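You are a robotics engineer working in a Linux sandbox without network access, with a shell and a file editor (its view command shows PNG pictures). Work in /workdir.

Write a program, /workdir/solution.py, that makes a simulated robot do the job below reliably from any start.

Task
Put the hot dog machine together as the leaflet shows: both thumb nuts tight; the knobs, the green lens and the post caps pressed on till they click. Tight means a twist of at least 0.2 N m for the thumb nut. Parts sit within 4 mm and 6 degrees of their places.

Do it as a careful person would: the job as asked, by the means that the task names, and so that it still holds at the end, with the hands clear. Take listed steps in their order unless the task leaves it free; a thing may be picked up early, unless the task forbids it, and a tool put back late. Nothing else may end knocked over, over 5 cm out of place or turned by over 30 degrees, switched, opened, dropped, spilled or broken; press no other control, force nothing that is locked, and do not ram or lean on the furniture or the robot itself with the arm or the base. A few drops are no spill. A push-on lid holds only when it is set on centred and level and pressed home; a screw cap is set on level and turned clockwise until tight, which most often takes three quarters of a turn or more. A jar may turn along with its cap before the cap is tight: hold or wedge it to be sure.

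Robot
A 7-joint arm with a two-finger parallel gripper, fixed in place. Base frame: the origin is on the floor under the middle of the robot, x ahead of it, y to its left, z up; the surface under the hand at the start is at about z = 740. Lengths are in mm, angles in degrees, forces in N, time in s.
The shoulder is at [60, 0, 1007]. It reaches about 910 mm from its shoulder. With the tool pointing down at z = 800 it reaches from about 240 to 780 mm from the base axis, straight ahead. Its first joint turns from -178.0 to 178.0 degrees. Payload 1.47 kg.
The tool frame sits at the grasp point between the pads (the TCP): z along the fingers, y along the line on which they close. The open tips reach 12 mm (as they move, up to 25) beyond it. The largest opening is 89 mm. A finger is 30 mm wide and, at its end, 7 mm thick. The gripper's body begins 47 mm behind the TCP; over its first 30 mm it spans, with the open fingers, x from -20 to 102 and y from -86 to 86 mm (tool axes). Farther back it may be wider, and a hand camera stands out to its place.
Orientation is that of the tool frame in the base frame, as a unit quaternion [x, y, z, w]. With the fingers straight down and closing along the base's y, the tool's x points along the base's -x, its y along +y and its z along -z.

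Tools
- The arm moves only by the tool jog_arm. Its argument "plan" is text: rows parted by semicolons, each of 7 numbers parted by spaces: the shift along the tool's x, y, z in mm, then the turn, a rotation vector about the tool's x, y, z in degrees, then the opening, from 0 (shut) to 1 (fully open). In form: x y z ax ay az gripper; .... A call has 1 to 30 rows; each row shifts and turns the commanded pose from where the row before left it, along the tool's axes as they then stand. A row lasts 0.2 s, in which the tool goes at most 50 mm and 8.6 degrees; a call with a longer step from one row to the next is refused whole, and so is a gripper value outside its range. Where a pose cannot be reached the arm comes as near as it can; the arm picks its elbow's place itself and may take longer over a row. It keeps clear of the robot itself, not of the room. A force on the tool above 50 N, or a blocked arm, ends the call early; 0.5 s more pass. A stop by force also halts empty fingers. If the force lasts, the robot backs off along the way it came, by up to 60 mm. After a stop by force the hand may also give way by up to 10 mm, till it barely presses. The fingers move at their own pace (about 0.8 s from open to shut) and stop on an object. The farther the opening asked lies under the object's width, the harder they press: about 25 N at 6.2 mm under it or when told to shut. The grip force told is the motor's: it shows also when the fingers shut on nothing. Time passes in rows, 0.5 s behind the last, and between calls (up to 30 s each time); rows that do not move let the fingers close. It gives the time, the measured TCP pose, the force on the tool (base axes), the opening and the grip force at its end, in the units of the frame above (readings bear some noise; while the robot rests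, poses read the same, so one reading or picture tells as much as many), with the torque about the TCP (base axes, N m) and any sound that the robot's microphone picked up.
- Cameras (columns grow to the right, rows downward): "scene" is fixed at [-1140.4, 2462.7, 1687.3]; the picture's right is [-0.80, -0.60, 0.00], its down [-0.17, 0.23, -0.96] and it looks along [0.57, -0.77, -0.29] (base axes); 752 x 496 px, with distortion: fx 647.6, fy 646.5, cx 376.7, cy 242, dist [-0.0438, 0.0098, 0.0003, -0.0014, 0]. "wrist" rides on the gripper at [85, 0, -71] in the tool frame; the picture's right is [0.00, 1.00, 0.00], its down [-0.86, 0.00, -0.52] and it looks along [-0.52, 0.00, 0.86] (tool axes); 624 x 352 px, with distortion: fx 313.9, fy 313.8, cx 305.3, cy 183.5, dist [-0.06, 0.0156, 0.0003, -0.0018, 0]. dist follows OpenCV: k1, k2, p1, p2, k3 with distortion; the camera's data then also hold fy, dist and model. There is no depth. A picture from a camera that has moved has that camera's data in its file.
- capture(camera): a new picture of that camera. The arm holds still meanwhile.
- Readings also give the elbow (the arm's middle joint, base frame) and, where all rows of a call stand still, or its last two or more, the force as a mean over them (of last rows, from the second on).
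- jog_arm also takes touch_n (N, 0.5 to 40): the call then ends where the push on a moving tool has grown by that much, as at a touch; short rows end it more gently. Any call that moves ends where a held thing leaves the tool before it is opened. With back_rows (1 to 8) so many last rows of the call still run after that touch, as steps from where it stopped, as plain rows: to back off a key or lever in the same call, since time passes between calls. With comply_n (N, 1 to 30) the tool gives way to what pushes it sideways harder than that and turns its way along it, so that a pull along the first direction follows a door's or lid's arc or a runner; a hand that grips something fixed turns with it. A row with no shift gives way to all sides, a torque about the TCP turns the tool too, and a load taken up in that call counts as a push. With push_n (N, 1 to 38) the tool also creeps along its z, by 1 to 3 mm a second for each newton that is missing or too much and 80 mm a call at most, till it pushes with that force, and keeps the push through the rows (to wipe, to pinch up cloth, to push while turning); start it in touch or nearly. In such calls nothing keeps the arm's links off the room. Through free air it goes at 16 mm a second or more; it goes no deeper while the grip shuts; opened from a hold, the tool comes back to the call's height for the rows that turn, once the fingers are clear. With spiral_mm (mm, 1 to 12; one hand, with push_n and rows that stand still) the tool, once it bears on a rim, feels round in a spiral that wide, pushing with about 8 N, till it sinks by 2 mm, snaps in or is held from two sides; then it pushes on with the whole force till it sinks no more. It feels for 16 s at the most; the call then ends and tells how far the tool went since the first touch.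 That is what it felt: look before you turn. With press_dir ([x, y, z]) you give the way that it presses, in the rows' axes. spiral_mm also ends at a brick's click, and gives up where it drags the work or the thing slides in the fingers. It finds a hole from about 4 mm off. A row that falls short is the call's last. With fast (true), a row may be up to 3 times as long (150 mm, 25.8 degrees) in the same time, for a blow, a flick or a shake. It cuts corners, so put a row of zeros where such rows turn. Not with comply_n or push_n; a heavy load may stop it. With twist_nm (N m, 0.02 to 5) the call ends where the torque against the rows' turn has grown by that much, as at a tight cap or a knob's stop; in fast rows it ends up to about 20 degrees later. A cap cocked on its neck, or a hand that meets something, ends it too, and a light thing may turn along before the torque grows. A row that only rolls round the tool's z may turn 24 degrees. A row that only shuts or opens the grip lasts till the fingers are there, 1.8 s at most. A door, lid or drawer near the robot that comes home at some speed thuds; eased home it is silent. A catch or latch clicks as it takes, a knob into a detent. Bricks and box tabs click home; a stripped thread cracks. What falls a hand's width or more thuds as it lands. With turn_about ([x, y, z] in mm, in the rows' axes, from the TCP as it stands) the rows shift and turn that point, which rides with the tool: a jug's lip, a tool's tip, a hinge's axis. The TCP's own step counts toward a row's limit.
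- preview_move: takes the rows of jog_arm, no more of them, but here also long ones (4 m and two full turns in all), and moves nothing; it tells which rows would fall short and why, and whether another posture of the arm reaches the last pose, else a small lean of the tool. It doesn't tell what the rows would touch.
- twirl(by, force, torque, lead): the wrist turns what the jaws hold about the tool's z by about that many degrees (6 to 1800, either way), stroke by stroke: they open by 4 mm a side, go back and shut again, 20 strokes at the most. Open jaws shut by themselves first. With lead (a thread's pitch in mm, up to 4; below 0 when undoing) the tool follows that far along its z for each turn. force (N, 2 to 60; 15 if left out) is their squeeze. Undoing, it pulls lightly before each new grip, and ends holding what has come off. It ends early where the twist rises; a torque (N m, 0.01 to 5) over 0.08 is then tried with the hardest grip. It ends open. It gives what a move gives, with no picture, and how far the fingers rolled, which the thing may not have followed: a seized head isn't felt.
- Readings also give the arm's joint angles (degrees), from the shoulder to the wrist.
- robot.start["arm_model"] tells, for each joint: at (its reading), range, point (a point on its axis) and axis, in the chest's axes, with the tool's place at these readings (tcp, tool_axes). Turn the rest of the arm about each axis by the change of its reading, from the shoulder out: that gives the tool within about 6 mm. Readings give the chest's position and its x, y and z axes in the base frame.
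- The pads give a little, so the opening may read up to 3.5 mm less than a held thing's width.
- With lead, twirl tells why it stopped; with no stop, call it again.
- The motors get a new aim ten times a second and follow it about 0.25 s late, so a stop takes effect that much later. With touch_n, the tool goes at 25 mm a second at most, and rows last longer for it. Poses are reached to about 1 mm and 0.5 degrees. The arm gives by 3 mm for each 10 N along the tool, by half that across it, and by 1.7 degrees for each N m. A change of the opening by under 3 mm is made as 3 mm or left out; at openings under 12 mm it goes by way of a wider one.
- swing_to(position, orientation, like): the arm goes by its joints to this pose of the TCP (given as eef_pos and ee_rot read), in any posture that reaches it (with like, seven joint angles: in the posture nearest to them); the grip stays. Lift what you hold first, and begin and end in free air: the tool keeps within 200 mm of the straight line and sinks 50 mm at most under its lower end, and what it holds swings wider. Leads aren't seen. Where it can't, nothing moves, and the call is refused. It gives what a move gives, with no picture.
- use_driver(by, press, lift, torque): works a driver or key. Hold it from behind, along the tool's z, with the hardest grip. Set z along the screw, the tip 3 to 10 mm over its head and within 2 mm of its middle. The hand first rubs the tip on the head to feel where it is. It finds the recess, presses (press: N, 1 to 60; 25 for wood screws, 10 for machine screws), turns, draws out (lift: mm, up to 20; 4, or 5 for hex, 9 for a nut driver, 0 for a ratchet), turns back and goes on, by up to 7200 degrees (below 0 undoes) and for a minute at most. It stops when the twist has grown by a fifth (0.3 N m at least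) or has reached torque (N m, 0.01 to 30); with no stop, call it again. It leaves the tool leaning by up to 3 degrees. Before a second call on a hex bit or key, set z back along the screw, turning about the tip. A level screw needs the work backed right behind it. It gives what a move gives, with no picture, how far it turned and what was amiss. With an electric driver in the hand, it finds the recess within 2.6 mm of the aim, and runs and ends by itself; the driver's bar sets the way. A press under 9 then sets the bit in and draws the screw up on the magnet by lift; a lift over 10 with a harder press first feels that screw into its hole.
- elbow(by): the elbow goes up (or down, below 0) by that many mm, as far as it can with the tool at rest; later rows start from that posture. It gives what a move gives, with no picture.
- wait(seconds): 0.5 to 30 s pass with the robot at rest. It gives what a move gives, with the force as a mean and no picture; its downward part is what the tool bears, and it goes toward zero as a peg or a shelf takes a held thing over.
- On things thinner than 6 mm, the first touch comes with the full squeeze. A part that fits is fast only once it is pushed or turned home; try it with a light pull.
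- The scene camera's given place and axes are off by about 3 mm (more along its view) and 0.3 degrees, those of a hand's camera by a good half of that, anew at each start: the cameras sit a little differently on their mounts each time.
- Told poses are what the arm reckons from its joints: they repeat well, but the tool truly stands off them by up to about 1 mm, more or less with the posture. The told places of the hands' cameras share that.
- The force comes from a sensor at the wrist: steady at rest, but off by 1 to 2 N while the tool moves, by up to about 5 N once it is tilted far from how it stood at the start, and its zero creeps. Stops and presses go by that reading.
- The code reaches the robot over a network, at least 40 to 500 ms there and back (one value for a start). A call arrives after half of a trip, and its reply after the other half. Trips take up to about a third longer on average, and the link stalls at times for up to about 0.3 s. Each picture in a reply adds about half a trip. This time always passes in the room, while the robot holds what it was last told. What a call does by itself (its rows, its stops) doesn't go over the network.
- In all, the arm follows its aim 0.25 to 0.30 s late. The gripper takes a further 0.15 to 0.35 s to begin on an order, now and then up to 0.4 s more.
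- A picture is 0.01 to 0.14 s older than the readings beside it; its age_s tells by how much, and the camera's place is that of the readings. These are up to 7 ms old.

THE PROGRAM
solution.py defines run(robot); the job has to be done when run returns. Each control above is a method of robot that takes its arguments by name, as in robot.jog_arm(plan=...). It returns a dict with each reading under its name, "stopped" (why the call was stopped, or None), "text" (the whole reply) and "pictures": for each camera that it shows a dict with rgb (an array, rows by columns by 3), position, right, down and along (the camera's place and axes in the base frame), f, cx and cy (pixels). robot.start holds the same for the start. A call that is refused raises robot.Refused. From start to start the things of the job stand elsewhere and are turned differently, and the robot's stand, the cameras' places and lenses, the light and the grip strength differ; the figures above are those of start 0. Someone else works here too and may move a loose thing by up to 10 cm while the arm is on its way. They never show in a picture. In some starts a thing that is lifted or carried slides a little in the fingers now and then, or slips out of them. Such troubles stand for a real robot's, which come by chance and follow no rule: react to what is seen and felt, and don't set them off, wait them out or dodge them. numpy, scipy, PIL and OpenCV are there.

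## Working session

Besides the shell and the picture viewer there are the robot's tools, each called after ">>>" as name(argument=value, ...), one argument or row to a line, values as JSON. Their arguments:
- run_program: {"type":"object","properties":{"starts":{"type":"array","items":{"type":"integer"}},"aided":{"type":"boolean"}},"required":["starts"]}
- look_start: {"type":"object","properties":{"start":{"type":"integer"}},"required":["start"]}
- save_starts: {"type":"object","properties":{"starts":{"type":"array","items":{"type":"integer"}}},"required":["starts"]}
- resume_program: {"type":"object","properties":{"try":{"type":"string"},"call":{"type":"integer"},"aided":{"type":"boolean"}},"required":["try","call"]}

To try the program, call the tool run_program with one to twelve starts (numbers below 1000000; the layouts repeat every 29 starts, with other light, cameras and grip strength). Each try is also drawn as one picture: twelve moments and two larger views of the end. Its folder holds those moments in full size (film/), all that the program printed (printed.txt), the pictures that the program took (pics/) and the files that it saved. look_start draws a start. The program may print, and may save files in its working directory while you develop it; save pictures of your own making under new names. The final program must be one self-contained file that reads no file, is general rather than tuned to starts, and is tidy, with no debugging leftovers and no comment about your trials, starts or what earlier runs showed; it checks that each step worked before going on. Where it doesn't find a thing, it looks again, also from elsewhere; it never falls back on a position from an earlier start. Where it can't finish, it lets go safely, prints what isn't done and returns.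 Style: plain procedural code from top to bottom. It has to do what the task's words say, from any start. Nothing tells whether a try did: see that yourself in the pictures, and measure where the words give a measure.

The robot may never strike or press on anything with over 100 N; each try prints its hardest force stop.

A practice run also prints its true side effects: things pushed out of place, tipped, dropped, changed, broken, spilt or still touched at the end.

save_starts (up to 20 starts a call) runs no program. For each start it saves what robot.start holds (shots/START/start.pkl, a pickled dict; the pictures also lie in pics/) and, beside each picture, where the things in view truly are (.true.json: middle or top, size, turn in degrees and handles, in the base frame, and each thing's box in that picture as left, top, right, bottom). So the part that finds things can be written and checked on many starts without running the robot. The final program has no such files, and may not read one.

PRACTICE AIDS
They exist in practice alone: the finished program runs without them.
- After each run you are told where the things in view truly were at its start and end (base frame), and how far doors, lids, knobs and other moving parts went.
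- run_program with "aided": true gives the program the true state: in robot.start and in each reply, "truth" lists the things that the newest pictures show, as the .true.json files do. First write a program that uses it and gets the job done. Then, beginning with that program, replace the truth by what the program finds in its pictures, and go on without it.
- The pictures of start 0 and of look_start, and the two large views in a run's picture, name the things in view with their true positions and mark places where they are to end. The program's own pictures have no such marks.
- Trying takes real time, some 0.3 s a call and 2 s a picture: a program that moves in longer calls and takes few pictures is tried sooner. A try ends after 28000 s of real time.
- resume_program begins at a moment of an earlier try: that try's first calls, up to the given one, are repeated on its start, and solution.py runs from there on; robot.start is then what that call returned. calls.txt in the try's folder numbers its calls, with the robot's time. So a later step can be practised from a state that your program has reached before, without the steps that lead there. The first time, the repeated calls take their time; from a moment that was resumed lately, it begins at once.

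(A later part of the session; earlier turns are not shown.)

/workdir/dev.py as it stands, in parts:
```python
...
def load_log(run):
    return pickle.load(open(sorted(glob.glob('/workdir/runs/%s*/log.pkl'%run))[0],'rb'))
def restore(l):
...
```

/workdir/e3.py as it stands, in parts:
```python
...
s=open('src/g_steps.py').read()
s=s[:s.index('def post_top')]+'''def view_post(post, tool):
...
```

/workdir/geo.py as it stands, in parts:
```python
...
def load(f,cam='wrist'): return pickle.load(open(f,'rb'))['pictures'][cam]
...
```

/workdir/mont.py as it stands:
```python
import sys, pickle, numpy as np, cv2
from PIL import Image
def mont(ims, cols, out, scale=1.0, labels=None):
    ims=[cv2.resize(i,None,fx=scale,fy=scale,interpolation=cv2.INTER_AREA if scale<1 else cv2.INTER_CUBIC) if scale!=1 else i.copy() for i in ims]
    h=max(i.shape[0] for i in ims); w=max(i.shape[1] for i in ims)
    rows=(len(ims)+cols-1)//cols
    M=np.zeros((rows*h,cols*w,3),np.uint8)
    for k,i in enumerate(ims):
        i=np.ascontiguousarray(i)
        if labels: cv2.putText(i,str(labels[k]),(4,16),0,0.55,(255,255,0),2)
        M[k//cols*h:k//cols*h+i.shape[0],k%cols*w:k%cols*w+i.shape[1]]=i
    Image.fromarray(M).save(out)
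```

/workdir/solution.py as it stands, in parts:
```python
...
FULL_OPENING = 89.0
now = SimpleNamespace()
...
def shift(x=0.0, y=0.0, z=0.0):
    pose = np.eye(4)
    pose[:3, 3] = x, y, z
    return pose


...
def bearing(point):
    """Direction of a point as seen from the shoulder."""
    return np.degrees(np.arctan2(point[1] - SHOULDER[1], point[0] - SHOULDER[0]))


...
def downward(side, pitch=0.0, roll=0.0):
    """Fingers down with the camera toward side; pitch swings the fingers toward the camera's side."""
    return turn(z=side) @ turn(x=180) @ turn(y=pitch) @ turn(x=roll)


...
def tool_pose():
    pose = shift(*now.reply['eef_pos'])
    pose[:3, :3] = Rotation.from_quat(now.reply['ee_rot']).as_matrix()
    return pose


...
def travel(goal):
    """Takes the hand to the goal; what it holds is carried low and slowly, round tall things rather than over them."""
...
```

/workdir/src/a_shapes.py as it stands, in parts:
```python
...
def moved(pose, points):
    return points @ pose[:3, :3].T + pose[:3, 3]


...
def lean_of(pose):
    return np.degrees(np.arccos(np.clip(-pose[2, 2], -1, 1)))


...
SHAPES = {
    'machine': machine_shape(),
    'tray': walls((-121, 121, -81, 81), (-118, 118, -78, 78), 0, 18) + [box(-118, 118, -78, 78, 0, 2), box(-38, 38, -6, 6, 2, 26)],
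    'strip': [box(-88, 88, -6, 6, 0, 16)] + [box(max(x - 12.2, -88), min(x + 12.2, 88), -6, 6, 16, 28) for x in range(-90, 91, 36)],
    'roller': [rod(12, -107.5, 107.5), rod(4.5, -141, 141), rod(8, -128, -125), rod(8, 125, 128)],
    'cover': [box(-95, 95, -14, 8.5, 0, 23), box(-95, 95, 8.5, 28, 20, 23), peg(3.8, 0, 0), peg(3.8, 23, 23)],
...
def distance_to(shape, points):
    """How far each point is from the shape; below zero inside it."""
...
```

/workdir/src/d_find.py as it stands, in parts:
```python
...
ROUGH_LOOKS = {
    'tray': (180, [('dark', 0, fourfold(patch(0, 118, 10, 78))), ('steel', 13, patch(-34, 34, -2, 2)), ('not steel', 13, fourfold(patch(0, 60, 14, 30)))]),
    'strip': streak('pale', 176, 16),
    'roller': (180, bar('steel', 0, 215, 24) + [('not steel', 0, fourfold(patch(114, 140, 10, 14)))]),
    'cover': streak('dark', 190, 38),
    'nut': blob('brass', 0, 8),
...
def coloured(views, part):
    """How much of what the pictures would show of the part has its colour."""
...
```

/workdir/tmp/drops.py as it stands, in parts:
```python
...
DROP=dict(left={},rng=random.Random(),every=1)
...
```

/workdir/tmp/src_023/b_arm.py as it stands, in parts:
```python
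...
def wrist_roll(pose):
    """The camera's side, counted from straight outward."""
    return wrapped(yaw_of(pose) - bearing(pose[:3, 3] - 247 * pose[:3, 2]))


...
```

```bash
cd /workdir && cat zlog.py tmp/drops.py ed.py; cat nt.sh rc.sh; cat dev.py | head -80
```

```text
# ===== dev instrumentation =====
import pickle,sys,time,traceback
np.set_printoptions(precision=1,suppress=True,linewidth=220)
LOG=[];LINES=[];NCALL=[0]
def note(*a): LINES.append('%3d %4.0f '%(NCALL[0],now.reply['time_s'])+' '.join(str(x) for x in a))
def _who(n=2): return sys._getframe(n).f_code.co_name
class _Rob:
    def __init__(s,r): s.r=r;s.start=r.start;s.Refused=r.Refused
    def __getattr__(s,k):
        f=getattr(s.r,k)
        def g(**kw):
            try: r=f(**kw)
            except s.Refused as e:
                note('   REFUSED',k,str(e)[:80],np.array(now.reply['joint angles']),now.aim[:3,3].round());raise
            NCALL[0]+=1
            if k!='capture':
                ex={a:b for a,b in r.items() if a in('heard','fingers rolled','strokes','the tool went since the first touch')}
                if r['stopped'] and not('touch_n' in kw and 'force on the tool changed' in r['stopped']) or ex or 'out of reach' in r['text'] or 'push_n' in kw: note('   .',k,{a:b for a,b in kw.items() if a in('touch_n','push_n','spiral_mm','by')},(r['stopped'] or '')[:90],'REACH' if 'out of reach' in r['text'] else '',ex,'F',r['contact_force'],'M',r['moment'],'open',r['opening'])
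            return r
        return g
def take_view():
    r=now.robot.capture(camera='wrist');v=make_view(r['pictures']['wrist'],now.reply['eef_pos'],now.reply['opening'])
    tag='%s/%s %s'%(_who(),_who(3),now.target.kind if now.target else '')
    pic=dict(r['pictures']['wrist']);pic['rgb']=cv2.imencode('.jpg',np.asarray(pic['rgb'])[...,::-1],[1,97,cv2.IMWRITE_JPEG_SAMPLING_FACTOR,cv2.IMWRITE_JPEG_SAMPLING_FACTOR_444])[1]
    LOG.append(dict(tag=tag,call=NCALL[0],pic=pic,tool=v.tool,opening=v.opening,mount=now.mount,truth=r.get('truth'),colour=getattr(now,'table_colour',None),patch=now.free_patch,grip=now.grip,aim=now.aim,joints=now.reply['joint angles'],
        things=[(t.kind,v.tool@now.grasp if t is now.held else t.pose,t is now.held,t.done) for t in now.things],square=[t.square for t in now.things]));v.n=len(LOG)-1
    return v
_fit=fit
def fit(views,thing,spread,*a,**k):
    p0=k.get('start',thing.pose);p,q=_fit(views,thing,spread,*a,**k)
    if _who() not in('find','settle','sift') and _who(3)!='<genexpr>': note('  fit',_who(),thing.kind,'v%d'%views[-1].n,step_between(p0,p),'q%.2f'%q)
    return p,q
_find=find
def find(area,kind,wanted,*a,**k):
    F=_find(area,kind,wanted,*a,**k);note(' find',kind,'%d/%d'%(len(F),wanted),[(t.pose[:3,3].round().astype(int).tolist(),round(yaw_of(t.pose))) for t in F])
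    if len(F)<wanted: print('find',kind,len(F),'of',wanted)
    return F
_exa=examine
def examine(kind,middle):
    r=_exa(kind,middle);p=now.things[-1];note(' examine',kind,middle[:3,3].round(),'v%d'%(len(LOG)-3),r,*((middle_of(kind,p.pose).round(),'yaw %.0f tilt %.0f'%(yaw_of(p.pose),tilt_of(p.pose)),p.square,'q%.2f'%LASTQ[0]) if r else ('q%.2f'%LASTQ[0],)))
    T=[t for t in LOG[-2]['truth'] or [] if t['name'].endswith(kind) and np.linalg.norm(t['centre']-middle[:3,3])<60]
    if T: note('     truth',[(t['centre'],t['yaw'],t['tilt']) for t in T])
    return r
LASTQ=[0];_set=settle
def settle(*a,**k):
    r=_set(*a,**k);LASTQ[0]=r[0];return r
_pick=pick_up
def pick_up(plan):
    note('==',plan.part.kind,'at',plan.part.pose[:3,3].round(),'cost %.1f open %.0f'%(plan.cost,plan.opening),'roll %.0f %.0f'%(wrist_roll(plan.part.pose@plan.pick),wrist_roll(plan.place@plan.hand)),'lean %.0f %.0f'%(lean_of(plan.part.pose@plan.pick),lean_of(plan.place@plan.hand)),_who());now.dev_place=plan.place
    _pick(plan);note('  held',now.reply['opening'],'F',now.reply['contact_force'])
_gt=groove_turn
def groove_turn(post):
    r=_gt(post);note('  groove',r);return r
def _after(name):
    f=globals()[name]
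    def g(*a,**k):
        r=f(*a,**k)
        if _who()=='press_on': note('  ',name,r,'excess %.1f'%(tool_pose()[2,3]-sys._getframe(1).f_locals['press'][2,3]))
        if now.held and _who()!='pick_up': note('  ',name,r,step_between(now.dev_place,tool_pose()@now.grasp))
        if name=='holds_twist': note('  twist',r,now.reply['moment'],'z %.1f'%(tool_pose()[2,3]-25-now.dev_place[2,3]))
        return r
    globals()[name]=g
for _n in('feel_down','push_down'): _after(_n)
_Mis=Mishap.__init__
def _mi(s,*a): _Mis(s,*a);note('!! MISHAP',*a,'tool',tool_pose()[:3,3].round(),'open',now.reply['opening'])
Mishap.__init__=_mi
_run=run
def run(robot):
    now.reply=robot.start;t0=time.process_time()
    try: _run(_Rob(robot))
    except Exception: print(traceback.format_exc()[-900:])
    finally:
        print('done',sum(t.done for t in now.things),'calls',NCALL[0],'pics',len(LOG),'cpu %.0f'%(time.process_time()-t0))
        pickle.dump(LOG,open('log.pkl','wb'));open('notes.txt','w').write('\n'.join(LINES)+'\n')

# ---- dev harness: forced drops
import random
DROP=dict(left={},rng=random.Random(),every=1)
_move=move
def move(poses,stride=45.0):
    if now.held and stride==24 and _who(3)=='fit_part' and DROP['left'].get(now.held.kind,0)>0:
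        DROP['left'][now.held.kind]-=1
        n=DROP['rng'].randint(1,max(1,len(poses)-2));_move(poses[:n],stride)
        note('@@ DROP',now.held.kind,'step %d/%d'%(n,len(poses)),(tool_pose()@now.grasp)[:3,3].round())
        w=now.width;now.grip=w+10;jog([np.zeros(6)]*3);follow([shift(z=20)@now.aim]);now.width=-50;set_grip(0)
        raise Mishap('forced drop')
    _move(poses,stride)
_survey=survey
def survey():
    _survey();DROP['rng'].seed(int(now.machine.pose[0,3]*1000));DROP['left']=dict(tray=1,strip=1,roller=2,cover=1,nut=2,lens=2,knob=2,post=1,cap=2)

    return True

_persist=persist
def persist(tries,action,*a):
    if action is not do_step: return _persist(tries,action,*a)
    if not _persist(7,action,*a):
        note('@@ GAVE UP',a[0]);print('gave up',a[0])
        if now.held: _persist(1,put_back)
        now.target=None
        if a[0] in('strip','post'): return False
    return True
def sub(f,a,b):
    f=f if f.endswith('.py') else __import__('glob').glob('/workdir/src/%s_*.py'%f)[0]
    s=open(f).read();assert s.count(a)==1,(f,s.count(a),a);open(f,'w').write(s.replace(a,b,1))
def redef(f,name,new):
    """replace a top-level def"""
    import re
    f=f if f.endswith('.py') else __import__('glob').glob('/workdir/src/%s_*.py'%f)[0]
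    s=open(f).read();m=re.search(r'^def %s\(.*?(?=^\S|\Z)'%name,s,re.S|re.M);assert m,name
    open(f,'w').write(s[:m.start()]+(new.strip('\n')+'\n\n\n' if new.strip() else '')+s[m.end():])
#!/bin/bash
# nt.sh RUN [grep pattern]
sed -E 's/stopped in row/row/; s/the force on the tool changed by as much as was asked; the commanded p[a-z]*/TOUCH/; s/it sank and bears again, or is held from two sides; the commanded pose i/SANK/; s/the tool went since the first touch/went/; s/ jog_arm//; s/ \{\} / /; s/  +/ /g' /workdir/runs/$1/notes.txt | grep -E "${2:-.}" | cut -c1-${3:-190}
#!/bin/bash
# rc.sh RUN from to : recovery digest between calls
./nt.sh $1 'DROP|GAVE|MISHAP|examine|==|truth|row [0-9]+: |REACH|groove' 230 | awk -v a=${2:-0} -v b=${3:-99999} '$1>=a && $1<=b' | grep -vE 'forced drop|SANK|twirl' | sed -E 's/cost [0-9.]+ //; s/!! MISHAP /!!/; s/\.0//g; s/^ *([0-9]+) +[0-9]+ /\1 /; s/; the commanded pose is now the measured one?//; s/\.([] ])/\1/g; s/ F \[.*open/ open/; s/examine/ex/' | awk '$2=="truth"{k=$0;sub(/^[0-9]+ /,"",k); if(k==last) next; last=k} {print}' | cut -c1-130
"""offline helpers: loads the sources into this namespace"""
import glob,pickle,json,os,sys,time
for _f in sorted(glob.glob('/workdir/src/[a-y]_*.py')): exec(compile(open(_f).read(),_f,'exec'))
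from mont import mont
np.set_printoptions(precision=2,suppress=True,linewidth=200)
def reset():
    now.mount=np.eye(4);now.things=[];now.held=None;now.daring=0;now.chance=np.random.default_rng(0)
def tpose(st):
    p=shift(*st['eef_pos']);p[:3,:3]=Rotation.from_quat(st['ee_rot']).as_matrix();return p
KIND={'hot dog machine':'machine','grease tray':'tray','steel roller':'roller','bearing strip':'strip','bearing cover':'cover','guard post':'post','guard pane':'pane','thumb nut':'nut','heat knob':'knob','lamp lens':'lens','post cap':'cap','guard rest':'holder'}
def from_truth(t):
    k=KIND.get(t['name'])
    if not k: return None
    x,y,z=t['centre'];a=t['yaw']
    p={'machine':frame(x,y,740,a)@shift(y=32.5),'strip':frame(x,y,740,a+90),'roller':frame(x,y,z,a),'cover':frame(x,y,740,a+90)@shift(y=-7),'post':frame(x,y,748,a),'pane':frame(x,y,748,a)}.get(k,frame(x,y,740,a))
    return SimpleNamespace(kind=k,pose=p,done=False,raw=t)
def survey_logs():
    for f in sorted(glob.glob('/workdir/runs/009_start*/log.pkl')+glob.glob('/workdir/runs/010_start*/log.pkl')):
        L=pickle.load(open(f,'rb'))['log'];th=[]
        for l in L:
            for t in l['truth'] or []:
                o=from_truth(t)
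                if o and not any(p.kind==o.kind and apart(p.pose,o.pose)<8 for p in th): th.append(o)
        vs=[]
        for l in L:
            v=make_view(l['pic'],l['state']['eef_pos'],l['state']['opening']);v.tag=l['tag'];v.q=l['state']['joint angles'];v.rgb=l['pic']['rgb'];vs.append(v)
        yield f.split('/')[-2],vs,th
def overlay(view,things,scale=2,crop=None):
    im=cv2.resize(np.clip(view.image,0,255).astype(np.uint8),None,fx=scale,fy=scale,interpolation=cv2.INTER_CUBIC)
    for t in things:
        P,A=edge_points(SHAPES[t.kind],moved(np.linalg.inv(t.pose),eye_of(view)));P=moved(t.pose,P);s=in_sight(view,P,t)
        for a in project(view,P[s]): cv2.circle(im,tuple(np.round(((a+.5)*scale-.5)*16).astype(int)),9,(0,255,255),-1,cv2.LINE_AA,4)
    return im
reset()
def load_log(run):
    return pickle.load(open(sorted(glob.glob('/workdir/runs/%s*/log.pkl'%run))[0],'rb'))
def restore(l):
    pic=dict(l['pic']);pic['rgb']=cv2.imdecode(pic['rgb'],1)[...,::-1]
    now.mount=l['mount'];v=make_view(pic,l['tool'][:3,3],l['opening']);now.held=None;now.things=[];now.table_colour=l['colour'];v.tag=l['tag'];v.truth=l['truth']
    for k,p,h,d in l['things']:
        t=SimpleNamespace(kind=k,pose=p,done=d,square=True,examined=False);now.things.append(t)
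        if k=='machine': now.machine=t
        if h: now.held=t;now.grasp=np.linalg.inv(v.tool)@p
    if hasattr(now,'machine'):
        p=now.machine.pose;now.ahead=bearing(p[:3,3])+(yaw_of(p)-bearing(p[:3,3]))%180-90
        if len(now.things)>1: now.outline=cv2.convexHull(np.vstack([moved(t.pose,skin_of(t.kind))[:,:2] for t in now.things[1:]]).astype(np.float32))
    return v
def show(run,idx,cols=2,scale=1.5,out='/workdir/tmp/a.png',raw=False):
    L=load_log(run);ims=[];lab=[]
    for i,l in enumerate(L):
        if (i in idx) or any(isinstance(k,str) and k in l['tag'] for k in idx):
            v=restore(l);ims.append(overlay(v,[] if raw else [t for t in now.things if t.kind!='stand'],scale));lab.append('%d %s'%(i,l['tag']))
    mont(ims,cols,out,1,lab)
def layout_truth(s):
    th=[]
    for f in glob.glob('/workdir/shots/%d/pics/*.true.json'%(s%29)):
        d=json.load(open(f));d=d['things'] if isinstance(d,dict) and 'things' in d else d
        for t in d:
            o=from_truth(t)
            if o and not any(p.kind==o.kind and apart(p.pose,o.pose)<8 for p in th): th.append(o)
    return th
def full_truth(name,th):
    return th+[o for o in layout_truth(int(name.split('start')[1])) if not any(p.kind==o.kind and apart(p.pose,o.pose)<8 for p in th)]
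```

```bash
cd /workdir && for s in 2 6 7 9; do echo "-- $s"; grep -E "REACH|REFUSED" runs/024_start$s/notes.txt | cut -c1-170 | awk '{k=$3 $4 $5; if(k!=l || ++c<2) print; if(k!=l) c=0; l=k}' | head -24; done
```

```text
-- 2
 42   97    REFUSED swing_to it found no way there; nothing moved [ 38.8 -37.6 -18.2 163.4 -25.8  42.9  44.8] [358. 102. 901.]
230  514    REFUSED swing_to it found no way there; nothing moved [-13.4 -58.9   9.3 156.5  14.9  61.  -18.4] [ 352.    6. 1030.]
1213 3273    . jog_arm {}  REACH {} F [-0.9, -0.3, -0.1] M [0.01, -0.14, 0.0] open 88.8
1214 3274    . jog_arm {}  REACH {} F [-1.0, -0.2, -0.3] M [0.03, -0.17, 0.0] open 88.8
1225 3291    REFUSED swing_to it found no way there; nothing moved [ -3.9 -35.8  -0.3 125.6  -0.1  74.1   0.1] [ 414.  -27. 1138.]
1344 3555    REFUSED swing_to it found no way there; nothing moved [-17.8 -47.3  12.5 151.9   9.4  74.9  93.6] [311.  -8. 981.]
1429 3773    . jog_arm {}  REACH {} F [-0.9, 0.0, -0.4] M [0.01, -0.16, 0.01] open 88.8
1430 3781    . jog_arm {}  REACH {} F [-0.9, 0.1, -0.9] M [0.01, -0.16, 0.0] open 88.8
-- 6
195  496    REFUSED swing_to it found no way there; nothing moved [ -8.1 -33.4   8.7 123.5   6.2  73.8  -5.5] [ 428.   29. 1138.]
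226  580    REFUSED swing_to it found no way there; nothing moved [ -5.2 -51.9  -0.3 133.7  -0.1  82.2   0. ] [ 330.  -26. 1138.]
-- 7
 42  108    REFUSED swing_to it found no way there; nothing moved [ 27.2 -50.7 -21.5 170.  -26.   47.2  26. ] [338.  36. 901.]
198  506    REFUSED swing_to it found no way there; nothing moved [-12.3 -33.4   9.3 123.4   6.5  73.7  -5.7] [ 429.    7. 1138.]
-- 9
 42   97    REFUSED swing_to it found no way there; nothing moved [ 38.7 -47.2 -20.5 168.2 -27.1  46.7  36. ] [332.  90. 901.]
240  548    REFUSED swing_to it found no way there; nothing moved [  6.7 -60.6  10.4 168.2  19.2  52.  -25.4] [325.  98. 959.]
960 2542    . jog_arm {}  REACH {} F [-0.5, -1.1, 0.0] M [0.19, -0.01, -0.01] open 33.5
961 2545    . jog_arm {}  REACH {} F [-0.3, -1.0, 0.1] M [0.19, 0.03, 0.0] open 33.5
1066 2716    REFUSED swing_to it found no way there; nothing moved [  3.5 -68.3 -31.2 179.8 -33.7  46.5   6.2] [314. -59. 893.]
1360 3350    REFUSED swing_to it found no way there; nothing moved [ 15.3 -37.4   9.8 142.6   4.   52.7   5.1] [ 402.  163. 1052.]
```

```bash
cd /workdir && python3 -c "
import pickle
d=pickle.load(open('shots/0/start.pkl','rb'))
print(d['arm_model'])
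print([k for k in d])
"; ls runs | tail -30
```

```text
{'at': [-26.91, -1.63, -0.74, 106.58, -0.04, 75.07, 152.35], 'range': [[-175.0, 175.0], [-116.0, 118.0], [-175.0, 175.0], [-3.0, 181.0], [-175.0, 175.0], [-95.0, 178.0], [-175.0, 175.0]], 'point': [[60.0, 0.0, 0.0], [60.0, 0.0, 0.0], [52.6, 3.8, 292.9], [99.0, -20.6, 294.4], [409.9, -183.4, 280.9], [409.9, -183.4, 280.9], [477.2, -218.7, 183.8]], 'axis': [[0.0, 0.0, 1.0], [0.4525, 0.8917, 0.0], [-0.0254, 0.0129, 0.9996], [0.464, 0.8858, 0.0004], [0.8559, -0.4482, -0.258], [0.4639, 0.8859, -0.0003], [-0.0006, -0.0001, -1.0]], 'slides': [False, False, False, False, False, False, False], 'tcp': [477.1, -218.7, 34.0], 'tool_axes': [[-1.0, -0.0003, 0.0006], [-0.0003, 1.0, -0.0001], [-0.0006, -0.0001, -1.0]]}
['stopped', 'text', 'time_s', 'eef_pos', 'ee_rot', 'contact_force', 'moment', 'opening', 'grasp_force', 'joint angles', 'elbow', 'chest position', 'chest axes', 'pictures', 'arm_model']
016_start24
016_start3
016_start4
017_start1
018_start1
019_start1
020_start0
020_start1
020_start24
020_start3
021_start0
021_start1
021_start24
021_start3
022_start0
022_start1
022_start16
022_start24
022_start3
022_start5
023_start0
023_start19
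023_start23
023_start3
023_start5
023_start8
024_start2
024_start6
024_start7
024_start9
```

```bash
cd /workdir && sed -n '/^12[0-9][0-9] /p' runs/024_start2/notes.txt | cut -c1-170 | head -30; echo; sed -n '/^14[23][0-9] /p' runs/024_start2/notes.txt | cut -c1-170 | head -20;  echo; sed -n '/^9[56][0-9] /p' runs/024_start9/notes.txt | cut -c1-170 | head -20; python3 - <<'E'
from dev import *
for run,a,b in (('024_start2',1190,1230),('024_start2',1415,1440),('024_start9',940,975)):
    for l in load_log(run):
        if a<=l['call']<=b: print(run,l['call'],l['tag'],np.array(l['joints']),l['tool'][:3,3].round(),'lean %.0f roll %.0f'%(lean_of(l['tool']),wrist_roll(l['tool'])))
E
```

```text
1201 3233  examine knob [ 162. -290.  757.] v307 False q0.15
1211 3262  examine knob [ 164. -276.  757.] v310 False q0.20
1211 3262 == knob at [ 730. -262.  740.] cost 23.5 open 50 roll 52 -24 lean 0 0 fit_part
1213 3273    . jog_arm {}  REACH {} F [-0.9, -0.3, -0.1] M [0.01, -0.14, 0.0] open 88.8
1213 3274 !! MISHAP the arm was stopped on its way tool [ 673. -285.  930.] open 88.8
1214 3274    . jog_arm {}  REACH {} F [-1.0, -0.2, -0.3] M [0.03, -0.17, 0.0] open 88.8
1215 3275    . jog_arm {}  REACH {} F [-0.5, 0.3, -0.1] M [-0.03, -0.11, 0.01] open 88.8
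1215 3276 !! MISHAP the arm was stopped on its way tool [ 672. -282.  940.] open 88.8
1218 3280    . jog_arm {}  REACH {} F [-1.0, -0.2, -0.4] M [0.04, -0.17, 0.0] open 88.8
1218 3281 !! MISHAP the arm was stopped on its way tool [ 603. -248. 1127.] open 88.8
1219 3281    . jog_arm {}  REACH {} F [-0.8, 0.0, -0.2] M [0.01, -0.15, 0.01] open 88.8
1225 3291    REFUSED swing_to it found no way there; nothing moved [ -3.9 -35.8  -0.3 125.6  -0.1  74.1   0.1] [ 414.  -27. 1138.]
1250 3343  examine knob [ 732. -262.  750.] v322 True [ 731. -263.  750.] yaw -5 tilt 0 True q0.84
1250 3343      truth [([731.0, -263.0, 750.0], 50.0, 0)]
1250 3343 == knob at [ 731. -263.  740.] cost 24.4 open 50 roll -14 -9 lean 0 0 fit_part
1253 3353   fit refit knob v325 [-0.   0.3  0.   0.   0.   0. ] q0.79
1257 3358   fit refit knob v326 [-0.5  0.   0.   0.   0.   0. ] q0.69
1259 3361   held 33.6 F [-0.7, 0.1, -0.7]
1260 3361    . jog_arm {} stopped in row 4: the held thing left the tool; the commanded pose is now the measured one  {} F [-0.9, 0.0, -0.4] M [0.02, -0.15, 0.0] open 0.0
1260 3362 !! MISHAP the arm was stopped on its way tool [ 713. -253.  855.] open 0.0
1282 3406  examine knob [ 730. -262.  750.] v330 True [ 730. -262.  750.] yaw -1 tilt 0 True q0.68
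1282 3406      truth [([730.0, -262.0, 750.0], 36.0, 0)]
1282 3406 == knob at [ 730. -262.  740.] cost 24.7 open 50 roll -9 7 lean 0 0 fit_part
1286 3418   fit refit knob v333 [-0.7 -0.2  0.   0.   0.   0. ] q0.85
1290 3423   fit refit knob v334 [-0.6  0.2  0.   0.   0.   0. ] q0.77
1292 3426   held 33.6 F [-0.9, 0.0, -0.6]
1296 3440    feel_down True [0.  0.  9.8 0.3 0.  0. ]
1297 3440    . jog_arm {'push_n': 10, 'spiral_mm': 3} stopped in row 8: it sank and bears again, or is held from two sides; the commanded pose i  {'the tool went since th
1297 3443    push_down None [ 0.3  0.1  0.4  0.2 -0.2  0. ]

1424 3766    REFUSED swing_to it found no way there; nothing moved [  2.7 -81.5 -19.7 168.3 -20.2  70.5   1.9] [280. -70. 987.]
1428 3773  examine knob [332. -73. 839.] v377 False q0.37
1428 3773      truth [([324.0, -76.0, 812.0], -95.0, 90)]
1429 3773    . jog_arm {}  REACH {} F [-0.9, 0.0, -0.4] M [0.01, -0.16, 0.01] open 88.8
1429 3781 !! MISHAP the arm was stopped on its way tool [348. -27. 937.] open 88.8
1430 3781    . jog_arm {}  REACH {} F [-0.9, 0.1, -0.9] M [0.01, -0.16, 0.0] open 88.8
1431 3781    . jog_arm {}  REACH {} F [-1.1, 0.0, -0.5] M [0.01, -0.19, 0.01] open 88.8
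1431 3782 !! MISHAP the arm was stopped on its way tool [348. -27. 946.] open 88.8
1432 3782    . jog_arm {}  REACH {} F [-1.0, 0.0, -0.8] M [0.0, -0.17, 0.0] open 88.8
1433 3783    . jog_arm {}  REACH {} F [-1.0, -0.1, -0.7] M [0.03, -0.18, 0.01] open 88.8
1433 3784 !! MISHAP the arm was stopped on its way tool [348. -27. 952.] open 88.8
1434 3784    . jog_arm {}  REACH {} F [-0.9, 0.0, -0.8] M [0.01, -0.17, 0.02] open 88.8
1435 3785    . jog_arm {}  REACH {} F [-0.8, 0.1, -0.6] M [-0.01, -0.15, 0.01] open 88.8
1435 3785 !! MISHAP the arm was stopped on its way tool [348. -27. 952.] open 88.8
1436 3785    . jog_arm {}  REACH {} F [-1.0, -0.2, -0.9] M [0.04, -0.18, 0.01] open 88.8
1437 3786    . jog_arm {}  REACH {} F [-0.9, -0.1, -0.5] M [0.02, -0.17, 0.02] open 88.8
1437 3787 !! MISHAP the arm was stopped on its way tool [348. -27. 952.] open 88.8
1438 3787    . jog_arm {}  REACH {} F [-0.9, 0.1, -0.6] M [-0.01, -0.17, 0.01] open 88.8
1438 3788 @@ GAVE UP knob
1438 3788 == post at [608. 110. 748.] cost 9.6 open 34 roll -94 -115 lean 0 0 fit_part

952 2526   fit refit nut v277 [-0.1 -0.2  0.   0.  -0.   0. ] q0.74
954 2529   held 25.6 F [-0.7, -0.8, -0.3]
957 2539    feel_down True [-7.6 -0.3 -1.2 -0.   0.2 -0. ]
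960 2542    . jog_arm {}  REACH {} F [-0.5, -1.1, 0.0] M [0.19, -0.01, -0.01] open 33.5
960 2545 !! MISHAP the arm was stopped on its way tool [ 460. -289. 1051.] open 33.5
961 2545    . jog_arm {}  REACH {} F [-0.3, -1.0, 0.1] M [0.19, 0.03, 0.0] open 33.5
961 2546 == nut at [ 670. -461.  740.] cost 25.0 open 41 roll 155 56 lean 15 15 fit_part
962 2546    . jog_arm {}  REACH {} F [-0.4, -0.9, 0.1] M [0.18, 0.0, 0.0] open 33.5
962 2547 !! MISHAP the arm was stopped on its way tool [ 460. -288. 1052.] open 33.5
963 2547    . jog_arm {}  REACH {} F [-0.2, -0.8, -0.2] M [0.16, 0.04, -0.01] open 33.5
964 2548    . jog_arm {}  REACH {} F [-0.3, -1.0, 0.0] M [0.19, 0.02, -0.01] open 33.5
964 2549 !! MISHAP the arm was stopped on its way tool [ 459. -288. 1054.] open 33.5
965 2549    . jog_arm {}  REACH {} F [-0.3, -1.1, -0.4] M [0.19, 0.01, 0.0] open 33.5
966 2550    . jog_arm {}  REACH {} F [-0.4, -1.0, 0.0] M [0.17, 0.01, -0.01] open 33.5
966 2550 !! MISHAP the arm was stopped on its way tool [ 458. -287. 1058.] open 33.5
967 2550    . jog_arm {}  REACH {} F [-0.5, -1.0, 0.0] M [0.17, 0.0, 0.0] open 33.5
968 2551    . jog_arm {}  REACH {} F [-0.4, -1.0, -0.1] M [0.18, 0.01, -0.01] open 33.5
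968 2552 !! MISHAP the arm was stopped on its way tool [ 456. -285. 1065.] open 33.5
969 2552    . jog_arm {}  REACH {} F [0.0, -0.8, -0.4] M [0.16, 0.06, -0.01] open 33.5
969 2553 @@ GAVE UP nut
024_start2 1192 look_from/look_at  [-74.8 -53.5  46.4 147.8  36.7  77.9  62. ] [341. -87. 954.] lean 0 roll -96
024_start2 1195 look_from/look_at  [ -70.3  -21.2   -3.3  157.3   -1.6   44.1 -108.1] [ 149. -299.  859.] lean 0 roll 109
024_start2 1198 look_from/look_at  [-22.  -64.5 -62.5 174.  -80.2  54.3  58.7] [ 162. -271.  844.] lean 22 roll -10
024_start2 1201 look_from/look_at  [-120.8  -36.    54.9  156.1   36.9   53.    62.4] [ 177. -284.  858.] lean 0 roll -91
024_start2 1205 look_from/look_at  [ -9.3 -48.3 -63.3 155.5 -48.8  62.1 -80.1] [ 154. -287.  858.] lean 0 roll 118
024_start2 1208 look_from/look_at  [-13.7 -69.5 -61.9 174.2 -82.4  63.9  72.7] [ 174. -260.  845.] lean 22 roll -25
024_start2 1211 look_from/look_at  [-124.9  -44.4   59.8  156.6   44.9   58.9   70.3] [ 179. -274.  858.] lean 0 roll -105
024_start2 1223 look_round/look_over_table  [ 36.7 -48.7   0.4 132.5   0.6  80.1  -0.6] [ 289.  176. 1138.] lean 16 roll 0
024_start2 1225 look_round/look_over_table  [ -3.9 -35.8  -0.3 125.6  -0.1  74.1   0.1] [ 414.  -26. 1138.] lean 16 roll 0
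024_start2 1227 look_round/look_over_table  [-19.6 -54.7 -12.9 133.3 -15.1  85.1  16.7] [ 246. -194. 1138.] lean 16 roll 0
024_start2 1415 look_round/look_over_table  [  5.6  -8.7   0.1 110.5   0.   50.2  -0.1] [ 599.   54. 1128.] lean 28 roll 0
024_start2 1417 look_round/look_over_table  [ 30.3  -6.6   1.3 108.4   0.   50.3  -0.2] [ 530.  289. 1128.] lean 28 roll 0
024_start2 1419 look_round/look_over_table  [ 19.8 -15.9  33.2 114.7  13.1  51.   -9.3] [ 338.  439. 1127.] lean 28 roll 0
024_start2 1423 look_from/look_at  [ 41.7 -57.2 -48.8 149.9 -39.8  78.9 -70.9] [333. -88. 941.] lean 0 roll 108
024_start2 1425 look_from/look_at  [  2.7 -81.5 -19.7 168.3 -20.2  70.5   1.9] [280. -70. 987.] lean 22 roll 24
024_start2 1428 look_from/look_at  [-56.  -45.2  38.  151.3  27.9  69.7  93.1] [342. -61. 941.] lean 0 roll -118
024_start9 942 look_from/look_at  [-82.1  42.2  31.3  94.1 -40.6  31.6  30.9] [ 441. -566.  829.] lean 22 roll -5
024_start9 945 look_from/look_at  [-55.   63.2   0.   40.1   0.   76.8  98.3] [ 468. -583.  842.] lean 0 roll -98
024_start9 948 look_from/look_above nut [-64.2  48.4   3.6  74.3  21.   44.9 115.2] [ 444. -606.  827.] lean 22 roll -127
024_start9 952 pick_up/pick_up nut [-62.3  57.    3.4  68.6  21.6  41.7 115.2] [ 465. -610.  771.] lean 22 roll -128
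```

```bash
cd /workdir && ls runs/024_start9 | head; sed -n '955,962p' runs/024_start9/calls.txt | cut -c1-250; ./nt.sh 024_start9 . 200 | awk '$1>=945 && $1<=960'
```

```text
calls.txt
film
film.png
log.pkl
notes.txt
pics
printed.txt
solution.py
955 2535.7 s jog_arm
956 2536.7 s jog_arm
957 2538.7 s jog_arm
958 2540.1 s jog_arm
959 2541.5 s jog_arm
960 2545.1 s jog_arm
961 2545.9 s jog_arm
962 2547.0 s jog_arm
945 2513 examine nut [ 466. -611. 747.] v273 True [ 467. -611. 747.] yaw 4 tilt 180 False q0.80
945 2513 truth [([467.0, -610.0, 747.0], 60.0, 180)]
945 2513 == nut at [ 467. -611. 754.] cost 46.5 open 41 roll -129 66 lean 23 58 do_step
948 2521 fit refit nut v276 [-1.3 -0.3 0. 0. 0. -0. ] q0.95
952 2526 fit refit nut v277 [-0.1 -0.2 0. 0. -0. 0. ] q0.74
954 2529 held 25.6 F [-0.7, -0.8, -0.3]
957 2539 feel_down True [-7.6 -0.3 -1.2 -0. 0.2 -0. ]
960 2542 . REACH {} F [-0.5, -1.1, 0.0] M [0.19, -0.01, -0.01] open 33.5
960 2545 !! MISHAP the arm was stopped on its way tool [ 460. -289. 1051.] open 33.5
```

```bash
cd /workdir && cat > tmp/elb.py <<'E'

def run(robot):
    now.robot, now.reply, now.grip, now.clicked, now.chance = robot, robot.start, FULL_OPENING, False, np.random.default_rng(0)
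    now.aim, now.held, now.target, now.free_patch = tool_pose(), None, None, None
    now.things=[];now.daring=0
    def st(t): print(t,now.reply['time_s'],np.array(now.reply['joint angles']),tool_pose()[:3,3].round(),'roll %.0f lean %.0f'%(wrist_roll(tool_pose()),lean_of(tool_pose())))
    def go(x,y,z,roll,pitch=0):
        try: travel(shift(x,y,z)@downward(bearing([x,y])+roll,pitch))
        except Mishap: print('MISHAP',now.reply['text'][:420])
        st('go')
    def el(by=300):
        try: now.reply=robot.elbow(by=by);st('elbow');print('   ',now.reply['text'][:160].replace('\n',' | '))
        except robot.Refused as e: print('refused',e)
    for a in ((341,-87,1000,-96),(341,-87,1000,109),(341,-87,1000,-10,22),(341,-87,1000,-118)): go(*a)
    go(348,-27,1130,-118);go(673,-285,1050,52);el();go(673,-285,1050,52)
    for a in ((341,-87,1000,-96),(341,-87,1000,109),(341,-87,1000,-10,22),(341,-87,1000,-118)): go(*a);el()
    go(500,-300,1050,0);el();go(500,-300,1000,66,58);el();go(670,-461,1020,155,15);el();go(670,-461,1020,155,15)
    go(500,-300,1050,0);el();go(500,-300,1000,66,58);go(670,-461,1020,155,15);el();go(670,-461,1020,155,15)
    go(500,-300,1050,0);el();go(500,-300,1000,0,58);el();go(670,-461,1020,155,15);el()
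E
cat src/[a-y]_*.py > solution.py; echo "np.set_printoptions(precision=0,suppress=True,linewidth=220)" >> solution.py; cat tmp/elb.py >> solution.py
```

```text
(no output)
```

>>> run_program(
  starts=[0],
  aided=true,
)

```text
start 0: the program ran to its end; ended at 130 s after 38 calls; force stops 0; side effects: none; picture: runs/025_start0/film.png
truly, at the start (base frame, mm): hot dog machine middle [375.0, 118.0, 800.0], turned -90.0 degrees; grease tray middle [410.0, -187.0, 753.0], turned -177.0 degrees; steel roller middle [368.0, 511.0, 764.0], turned -1.0 degrees; steel roller middle [367.0, 469.0, 764.0], turned -1.0 degrees; steel roller middle [365.0, 425.0, 764.0], turned -1.0 degrees; steel roller middle [364.0, 379.0, 764.0], turned -1.0 degrees; steel roller middle [363.0, 335.0, 764.0], turned -1.0 degrees; bearing strip middle [413.0, 700.0, 754.0], turned 80.0 degrees; bearing cover middle [404.0, -323.0, 751.0], turned -86.0 degrees; guard post middle [583.0, 334.0, 823.0], turned 96.0 degrees; bearing strip middle [349.0, 600.0, 754.0], turned 88.0 degrees; bearing cover middle [380.0, -388.0, 751.0], turned -90.0 degrees; guard post middle [624.0, -38.0, 823.0], turned -84.0 degrees; guard pane middle [606.0, 148.0, 804.0], turned -84.0 degrees; thumb nut middle [558.0, -469.0, 747.0], turned 118.0 degrees; heat knob middle [671.0, -139.0, 750.0], turned 147.0 degrees
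truly, at the end (base frame, mm): hot dog machine middle [375.0, 118.0, 800.0], turned -90.0 degrees; grease tray middle [410.0, -187.0, 753.0], turned -177.0 degrees; steel roller middle [368.0, 511.0, 764.0], turned -1.0 degrees; steel roller middle [367.0, 469.0, 764.0], turned -1.0 degrees; steel roller middle [365.0, 425.0, 764.0], turned -1.0 degrees; steel roller middle [364.0, 379.0, 764.0], turned -1.0 degrees; steel roller middle [363.0, 335.0, 764.0], turned -1.0 degrees; bearing strip middle [413.0, 700.0, 754.0], turned 80.0 degrees; bearing cover middle [404.0, -323.0, 751.0], turned -86.0 degrees; guard post middle [583.0, 334.0, 823.0], turned 96.0 degrees; bearing strip middle [349.0, 600.0, 754.0], turned 88.0 degrees; bearing cover middle [380.0, -388.0, 751.0], turned -90.0 degrees; guard post middle [624.0, -38.0, 823.0], turned -84.0 degrees; guard pane middle [606.0, 148.0, 804.0], turned -84.0 degrees; thumb nut middle [558.0, -469.0, 747.0], turned 118.0 degrees; heat knob middle [671.0, -139.0, 750.0], turned 147.0 degrees
f reach, approached as far as the arm can: row 17 (row 17: the arm is stretched; short by 32.0 mm and 0.0 degrees)
joints allow a turn about the too
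go 101.9 [ -33.   56.  -32.   24.   32.  117. -162.] [ 543. -365. 1020.] roll 158 lean 15
elbow 103.4 [ -33.   56.  -31.   24.   31.  117. -162.] [ 543. -365. 1021.] roll 158 lean 15
    time_s: 103.4 | eef_pos: [543.2, -364.7, 1020.6] | ee_rot: [0.509, 0.851, 0.068, -0.11] | contact_force: [-0.4, 0.8, 0.8] | moment: [-0.14, -0.05, 0.01] | opening: 88.8 | g
MISHAP time_s: 107.0
eef_pos: [543.3, -365.3, 1019.2]
ee_rot: [0.51, 0.85, 0.069, -0.111]
contact_force: [0.1, 0.2, 0.2]
moment: [-0.08, -0.01, 0.02]
opening: 88.8
grasp_force: 0.1
joint angles: [-32.9, 56.1, -31.2, 24.1, 31.1, 116.9, -161.7]
elbow: [271.1, -168.1, 1133.0]
out of reach, approached as far as the arm can: row 12 (row 12: the arm is stretched; short by 32.0 mm and 0.0 degrees)
joints allow a turn about the too
go 107.0 [ -33.   56.  -31.   24.   31.  117. -162.] [ 543. -365. 1019.] roll 158 lean 15
go 113.4 [ 24.  26. -74.  89.  25.  84. -17.] [ 500. -300. 1051.] roll -0 lean 0
elbow 115.0 [ 10.  16. -53.  90.  13.  81.  -9.] [ 500. -299. 1050.] roll -0 lean 0
    time_s: 115.0 | eef_pos: [499.9, -299.4, 1049.9] | ee_rot: [0.955, -0.297, -0.003, 0.0] | contact_force: [-0.3, 0.1, 0.2] | moment: [-0.03, -0.05, 0.01] | opening: 88.8 | g
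go 118.8 [-62.  -6.  25. 151.  -8. -24.   8.] [ 500. -299. 1000.] roll -0 lean 58
elbow 120.1 [-62.  -6.  25. 151.  -8. -23.   8.] [ 499. -300. 1000.] roll 0 lean 58
    time_s: 120.1 | eef_pos: [499.4, -299.5, 1000.0] | ee_rot: [0.836, -0.258, 0.462, 0.146] | contact_force: [-2.6, -0.2, 1.3] | moment: [0.19, -0.06, 0.17] | opening: 88.8 | 
MISHAP time_s: 127.9
eef_pos: [541.5, -363.7, 1019.2]
ee_rot: [0.512, 0.849, 0.068, -0.114]
contact_force: [0.0, 0.2, -0.1]
moment: [-0.06, -0.02, 0.01]
opening: 88.8
grasp_force: 0.0
joint angles: [-52.6, 62.7, 75.2, 23.5, -55.8, 121.7, -141.9]
elbow: [262.2, -181.1, 1129.9]
out of reach, approached as far as the arm can: row 27 (row 27: the arm is stretched; short by 33.0 mm and 0.0 degrees)
joints allow a turn about the 
go 127.9 [ -53.   63.   75.   24.  -56.  122. -142.] [ 542. -364. 1019.] roll 157 lean 15
elbow 129.9 [ -53.   62.   73.   25.  -53.  121. -142.] [ 541. -364. 1019.] roll 157 lean 15
    time_s: 129.9 | eef_pos: [541.4, -363.6, 1019.3] | ee_rot: [0.512, 0.849, 0.067, -0.113] | contact_force: [-0.2, 0.5, -0.3] | moment: [-0.08, -0.03, 0.0] | opening: 88.8 |
```

```bash
cd /workdir && grep -E "^(go|elbow |out of|joints allow|refused)" runs/025_start0/printed.txt | cut -c1-220
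```

```text
go 3.5 [-15. -37.  -2. 144.  -1.  73.  97.] [ 340.  -87. 1000.] roll -96 lean 0
go 12.2 [ 35. -49. -38. 142. -28.  82. -80.] [ 341.  -86. 1000.] roll 109 lean 0
go 17.3 [ -5. -58.  -7. 161. -15.  56.  23.] [ 341.  -87. 1000.] roll -14 lean 22
go 22.0 [-33. -38.  13. 144.   8.  73. 110.] [ 341.  -87. 1000.] roll -118 lean 0
go 24.5 [-28. -37.  15. 121.   8.  95. 107.] [ 348.  -27. 1130.] roll -118 lean 0
out of reach, approached as far as the arm can: row 2 (row 2: the arm is stretched; short by 21.0 mm and 0.0 degrees)
joints allow a turn about the tool's z 
go 32.9 [-27.  54.   9.  21.  -8. 105. -50.] [ 654. -275. 1054.] roll 52 lean 0
elbow 34.1 [-27.  52.   9.  24.  -7. 104. -50.] [ 654. -276. 1054.] roll 52 lean 0
out of reach, approached as far as the arm can: row 4 (row 4: the arm is stretched; short by 21.0 mm and 0.0 degrees)
joints allow a turn about the tool's
go 36.1 [-27.  52.   7.  25.  -5. 103. -51.] [ 654. -277. 1052.] roll 52 lean 0
go 42.1 [-29. -37.  10. 144.   6.  73.  90.] [340. -88. 999.] roll -96 lean 0
elbow 43.4 [-29. -37.  10. 144.   6.  73.  90.] [341. -88. 999.] roll -96 lean 0
go 52.0 [ 19. -42. -28. 143. -19.  76. -90.] [340. -88. 999.] roll 109 lean 0
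elbow 53.4 [  -2.  -38.  -12.  144.   -8.   73. -102.] [341. -88. 998.] roll 109 lean 0
go 58.5 [-19. -58.   4. 162.  -1.  54.  11.] [340. -88. 999.] roll -14 lean 22
elbow 59.7 [-19. -58.   4. 162.  -1.  54.  11.] [340. -88. 999.] roll -14 lean 22
go 64.4 [-35. -38.  14. 144.   9.  73. 109.] [341. -88. 999.] roll -118 lean 0
elbow 65.5 [-35. -38.  14. 144.   9.  73. 109.] [341. -88. 999.] roll -118 lean 0
go 71.1 [-33.  11.  -1.  90.   0.  79.  -0.] [ 500. -300. 1050.] roll 0 lean 0
elbow 72.2 [-33.  11.  -1.  90.   0.  79.  -0.] [ 500. -299. 1050.] roll 0 lean 0
go 75.8 [ -39.    9.  -17.  115.   66.   72. -120.] [ 501. -300. 1000.] roll 90 lean 58
elbow 77.0 [ -39.    9.  -17.  115.   66.   72. -119.] [ 500. -300. 1000.] roll 90 lean 58
out of reach, approached as far as the arm can: row 17 (row 17: the arm is stretched; short by 32.0 mm and 0.0 degrees)
joints allow a turn about the tool
go 81.5 [ -37.   55.  -11.   24.   15.  116. -158.] [ 544. -364. 1020.] roll 158 lean 15
elbow 82.7 [ -37.   55.  -11.   24.   15.  116. -158.] [ 544. -364. 1020.] roll 158 lean 15
out of reach, approached as far as the arm can: row 12 (row 12: the arm is stretched; short by 31.0 mm and 0.0 degrees)
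joints allow a turn about the too
go 86.3 [ -37.   54.  -13.   25.   16.  115. -158.] [ 544. -365. 1019.] roll 157 lean 15
go 92.6 [-13.  11. -24.  90.   5.  79.  -4.] [ 500. -300. 1050.] roll 0 lean 0
elbow 93.8 [-13.  11. -24.  90.   5.  79.  -4.] [ 500. -300. 1050.] roll 0 lean 0
go 97.3 [ -18.   11.  -40.  115.   69.   76. -121.] [ 500. -300. 1000.] roll 90 lean 58
out of reach, approached as far as the arm can: row 17 (row 17: the arm is stretched; short by 32.0 mm and 0.0 degrees)
joints allow a turn about the too
go 101.9 [ -33.   56.  -32.   24.   32.  117. -162.] [ 543. -365. 1020.] roll 158 lean 15
elbow 103.4 [ -33.   56.  -31.   24.   31.  117. -162.] [ 543. -365. 1021.] roll 158 lean 15
out of reach, approached as far as the arm can: row 12 (row 12: the arm is stretched; short by 32.0 mm and 0.0 degrees)
joints allow a turn about the too
go 107.0 [ -33.   56.  -31.   24.   31.  117. -162.] [ 543. -365. 1019.] roll 158 lean 15
go 113.4 [ 24.  26. -74.  89.  25.  84. -17.] [ 500. -300. 1051.] roll -0 lean 0
elbow 115.0 [ 10.  16. -53.  90.  13.  81.  -9.] [ 500. -299. 1050.] roll -0 lean 0
go 118.8 [-62.  -6.  25. 151.  -8. -24.   8.] [ 500. -299. 1000.] roll -0 lean 58
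elbow 120.1 [-62.  -6.  25. 151.  -8. -23.   8.] [ 499. -300. 1000.] roll 0 lean 58
out of reach, approached as far as the arm can: row 27 (row 27: the arm is stretched; short by 33.0 mm and 0.0 degrees)
joints allow a turn about the 
go 127.9 [ -53.   63.   75.   24.  -56.  122. -142.] [ 542. -364. 1019.] roll 157 lean 15
elbow 129.9 [ -53.   62.   73.   25.  -53.  121. -142.] [ 541. -364. 1019.] roll 157 lean 15
```

```bash
cd /workdir && python3 - <<'E'
import glob,re,collections
tot=collections.Counter();dr=collections.Counter()
for f in sorted(glob.glob('runs/*/notes.txt')):
    kind=None;n=0;d=[];forced=False
    for l in open(f):
        m=re.search(r'== (\w+) at',l)
        if m: kind=m.group(1);forced=False;since=0
        if re.search(r'^\s*\d+\s+\d+\s+held',l): n+=1;tot[kind]+=1;hc=int(l.split()[0])
        if '@@ DROP' in l: forced=True
        if 'held thing left' in l and not forced:
            d.append('%s(+%d r%s)'%(kind,int(l.split()[0])-hc,re.search(r'row (\d+)',l).group(1)));dr[kind]+=1
    if n: print(f.split('/')[1],n,' '.join(d))
print({k:(dr[k],tot[k]) for k in tot})
E
```

```text
014_start0 2 
014_start1 6 
014_start23 1 
014_start3 4 
014_start4 15 
015_start4 18 
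016_start0 23 cap(+1 r16)
016_start1 17 
016_start23 9 
016_start24 13 cover(+20 r2)
016_start3 14 strip(+21 r3)
016_start4 3 strip(+1 r12)
020_start0 3 
020_start1 19 cover(+8 r4)
020_start24 11 cover(+9 r3)
020_start3 15 strip(+1 r6) cover(+11 r3) cover(+2 r5)
021_start0 18 nut(+1 r3) nut(+28 r2) nut(+1 r1) nut(+1 r3) nut(+1 r3) nut(+28 r2) nut(+28 r3) nut(+1 r10)
021_start1 12 
021_start24 13 
021_start3 16 cover(+1 r1) cover(+1 r5) nut(+1 r26)
022_start0 6 strip(+1 r4)
022_start1 20 
022_start16 20 
022_start24 21 
022_start3 9 
022_start5 12 
023_start0 21 
023_start19 18 nut(+1 r6) nut(+1 r14) knob(+1 r30)
023_start23 8 
023_start3 17 nut(+2 r3)
023_start5 27 
023_start8 14 
024_start2 29 tray(+1 r4) nut(+1 r1) knob(+1 r4)
024_start6 25 
024_start7 2 
024_start9 28 cover(+1 r1)
{'tray': (1, 40), 'strip': (4, 88), 'roller': (0, 141), 'cover': (8, 74), 'nut': (13, 63), 'lens': (0, 17), 'knob': (2, 36), 'post': (0, 25), 'pane': (0, 13), 'cap': (1, 12)}
```

```bash
cd /workdir && export OMP_NUM_THREADS=1 && cat > t41.py <<'E'
# colour share of the target in confirm views (normal cases) 
from dev import *
import collections
R=collections.defaultdict(list)
for run in sys.argv[1:]:
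    L=load_log(run)
    for i,l in enumerate(L):
        t=l['tag'].split()
        if t[0]=='pick_up/pick_up' and t[1] in ROUGH_LOOKS:
            for j,nm in ((i-1,'hover'),(i,'close')):
                v=restore(L[j]);tip=(l['tool']@shift(z=18))[:3,3]
                part=min((p for p in now.things if p.kind==t[1]),key=lambda p:distance_to(SHAPES[p.kind],moved(np.linalg.inv(p.pose),tip[None]))[0])
                R[t[1],nm].append((round(float(coloured([v],part)),2),run[2:3]+'s'+run[9:],j))
for k in sorted(R): r=sorted(R[k]);print(k,len(r),'median',r[len(r)//2][0],r[:4])
E
python3 t41.py 022_start1 022_start16 022_start24 022_start5 023_start0 023_start19 023_start3 023_start5 023_start8 024_start2 024_start6 024_start9
```

```text
('cap', 'close') 10 median 0.2 [(0.17, '3s5', 97), (0.18, '2s1', 79), (0.18, '3s0', 71), (0.19, '2s24', 93)]
('cap', 'hover') 10 median 0.2 [(0.17, '2s16', 79), (0.19, '2s16', 75), (0.2, '2s1', 74), (0.2, '2s1', 78)]
('cover', 'close') 26 median 0.18 [(0.14, '3s5', 52), (0.14, '4s6', 299), (0.15, '2s5', 51), (0.15, '4s2', 107)]
('cover', 'hover') 26 median 0.18 [(0.11, '4s6', 298), (0.12, '3s3', 36), (0.12, '4s2', 106), (0.13, '2s16', 38)]
('knob', 'close') 43 median 0.14 [(0.0, '4s6', 502), (0.0, '4s6', 510), (0.0, '4s6', 518), (0.0, '4s6', 526)]
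('knob', 'hover') 43 median 0.14 [(0.07, '4s6', 517), (0.07, '4s6', 551), (0.08, '4s6', 509), (0.08, '4s6', 543)]
('lens', 'close') 25 median 0.18 [(0.02, '2s5', 61), (0.02, '2s5', 69), (0.02, '2s5', 77), (0.02, '2s5', 85)]
('lens', 'hover') 25 median 0.15 [(0.07, '2s5', 60), (0.07, '2s5', 68), (0.07, '2s5', 76), (0.07, '2s5', 84)]
('nut', 'close') 36 median 0.18 [(0.0, '3s3', 39), (0.07, '2s24', 62), (0.07, '3s19', 65), (0.07, '4s6', 458)]
('nut', 'hover') 36 median 0.18 [(0.06, '2s24', 61), (0.08, '3s19', 64), (0.08, '4s6', 457), (0.09, '3s3', 56)]
('post', 'close') 29 median 0.02 [(0.0, '4s2', 406), (0.0, '4s6', 599), (0.0, '4s9', 368), (0.0, '4s9', 373)]
('post', 'hover') 29 median 0.02 [(0.0, '4s2', 405), (0.0, '4s6', 598), (0.0, '4s9', 367), (0.0, '4s9', 372)]
('roller', 'close') 64 median 0.1 [(0.07, '2s16', 35), (0.07, '3s0', 41), (0.07, '3s8', 29), (0.07, '4s6', 153)]
('roller', 'hover') 64 median 0.13 [(0.09, '2s16', 34), (0.09, '3s8', 28), (0.09, '4s6', 152), (0.1, '4s2', 80)]
('strip', 'close') 31 median 0.08 [(0.04, '3s0', 31), (0.06, '2s24', 35), (0.06, '3s19', 21), (0.06, '3s3', 23)]
('strip', 'hover') 31 median 0.12 [(0.09, '3s0', 30), (0.11, '2s1', 20), (0.11, '2s24', 26), (0.11, '2s24', 34)]
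('tray', 'close') 15 median 0.13 [(0.12, '2s5', 19), (0.12, '3s19', 19), (0.12, '3s5', 19), (0.13, '2s1', 19)]
('tray', 'hover') 15 median 0.18 [(0.17, '4s2', 18), (0.18, '2s1', 18), (0.18, '2s16', 18), (0.18, '2s24', 18)]
```

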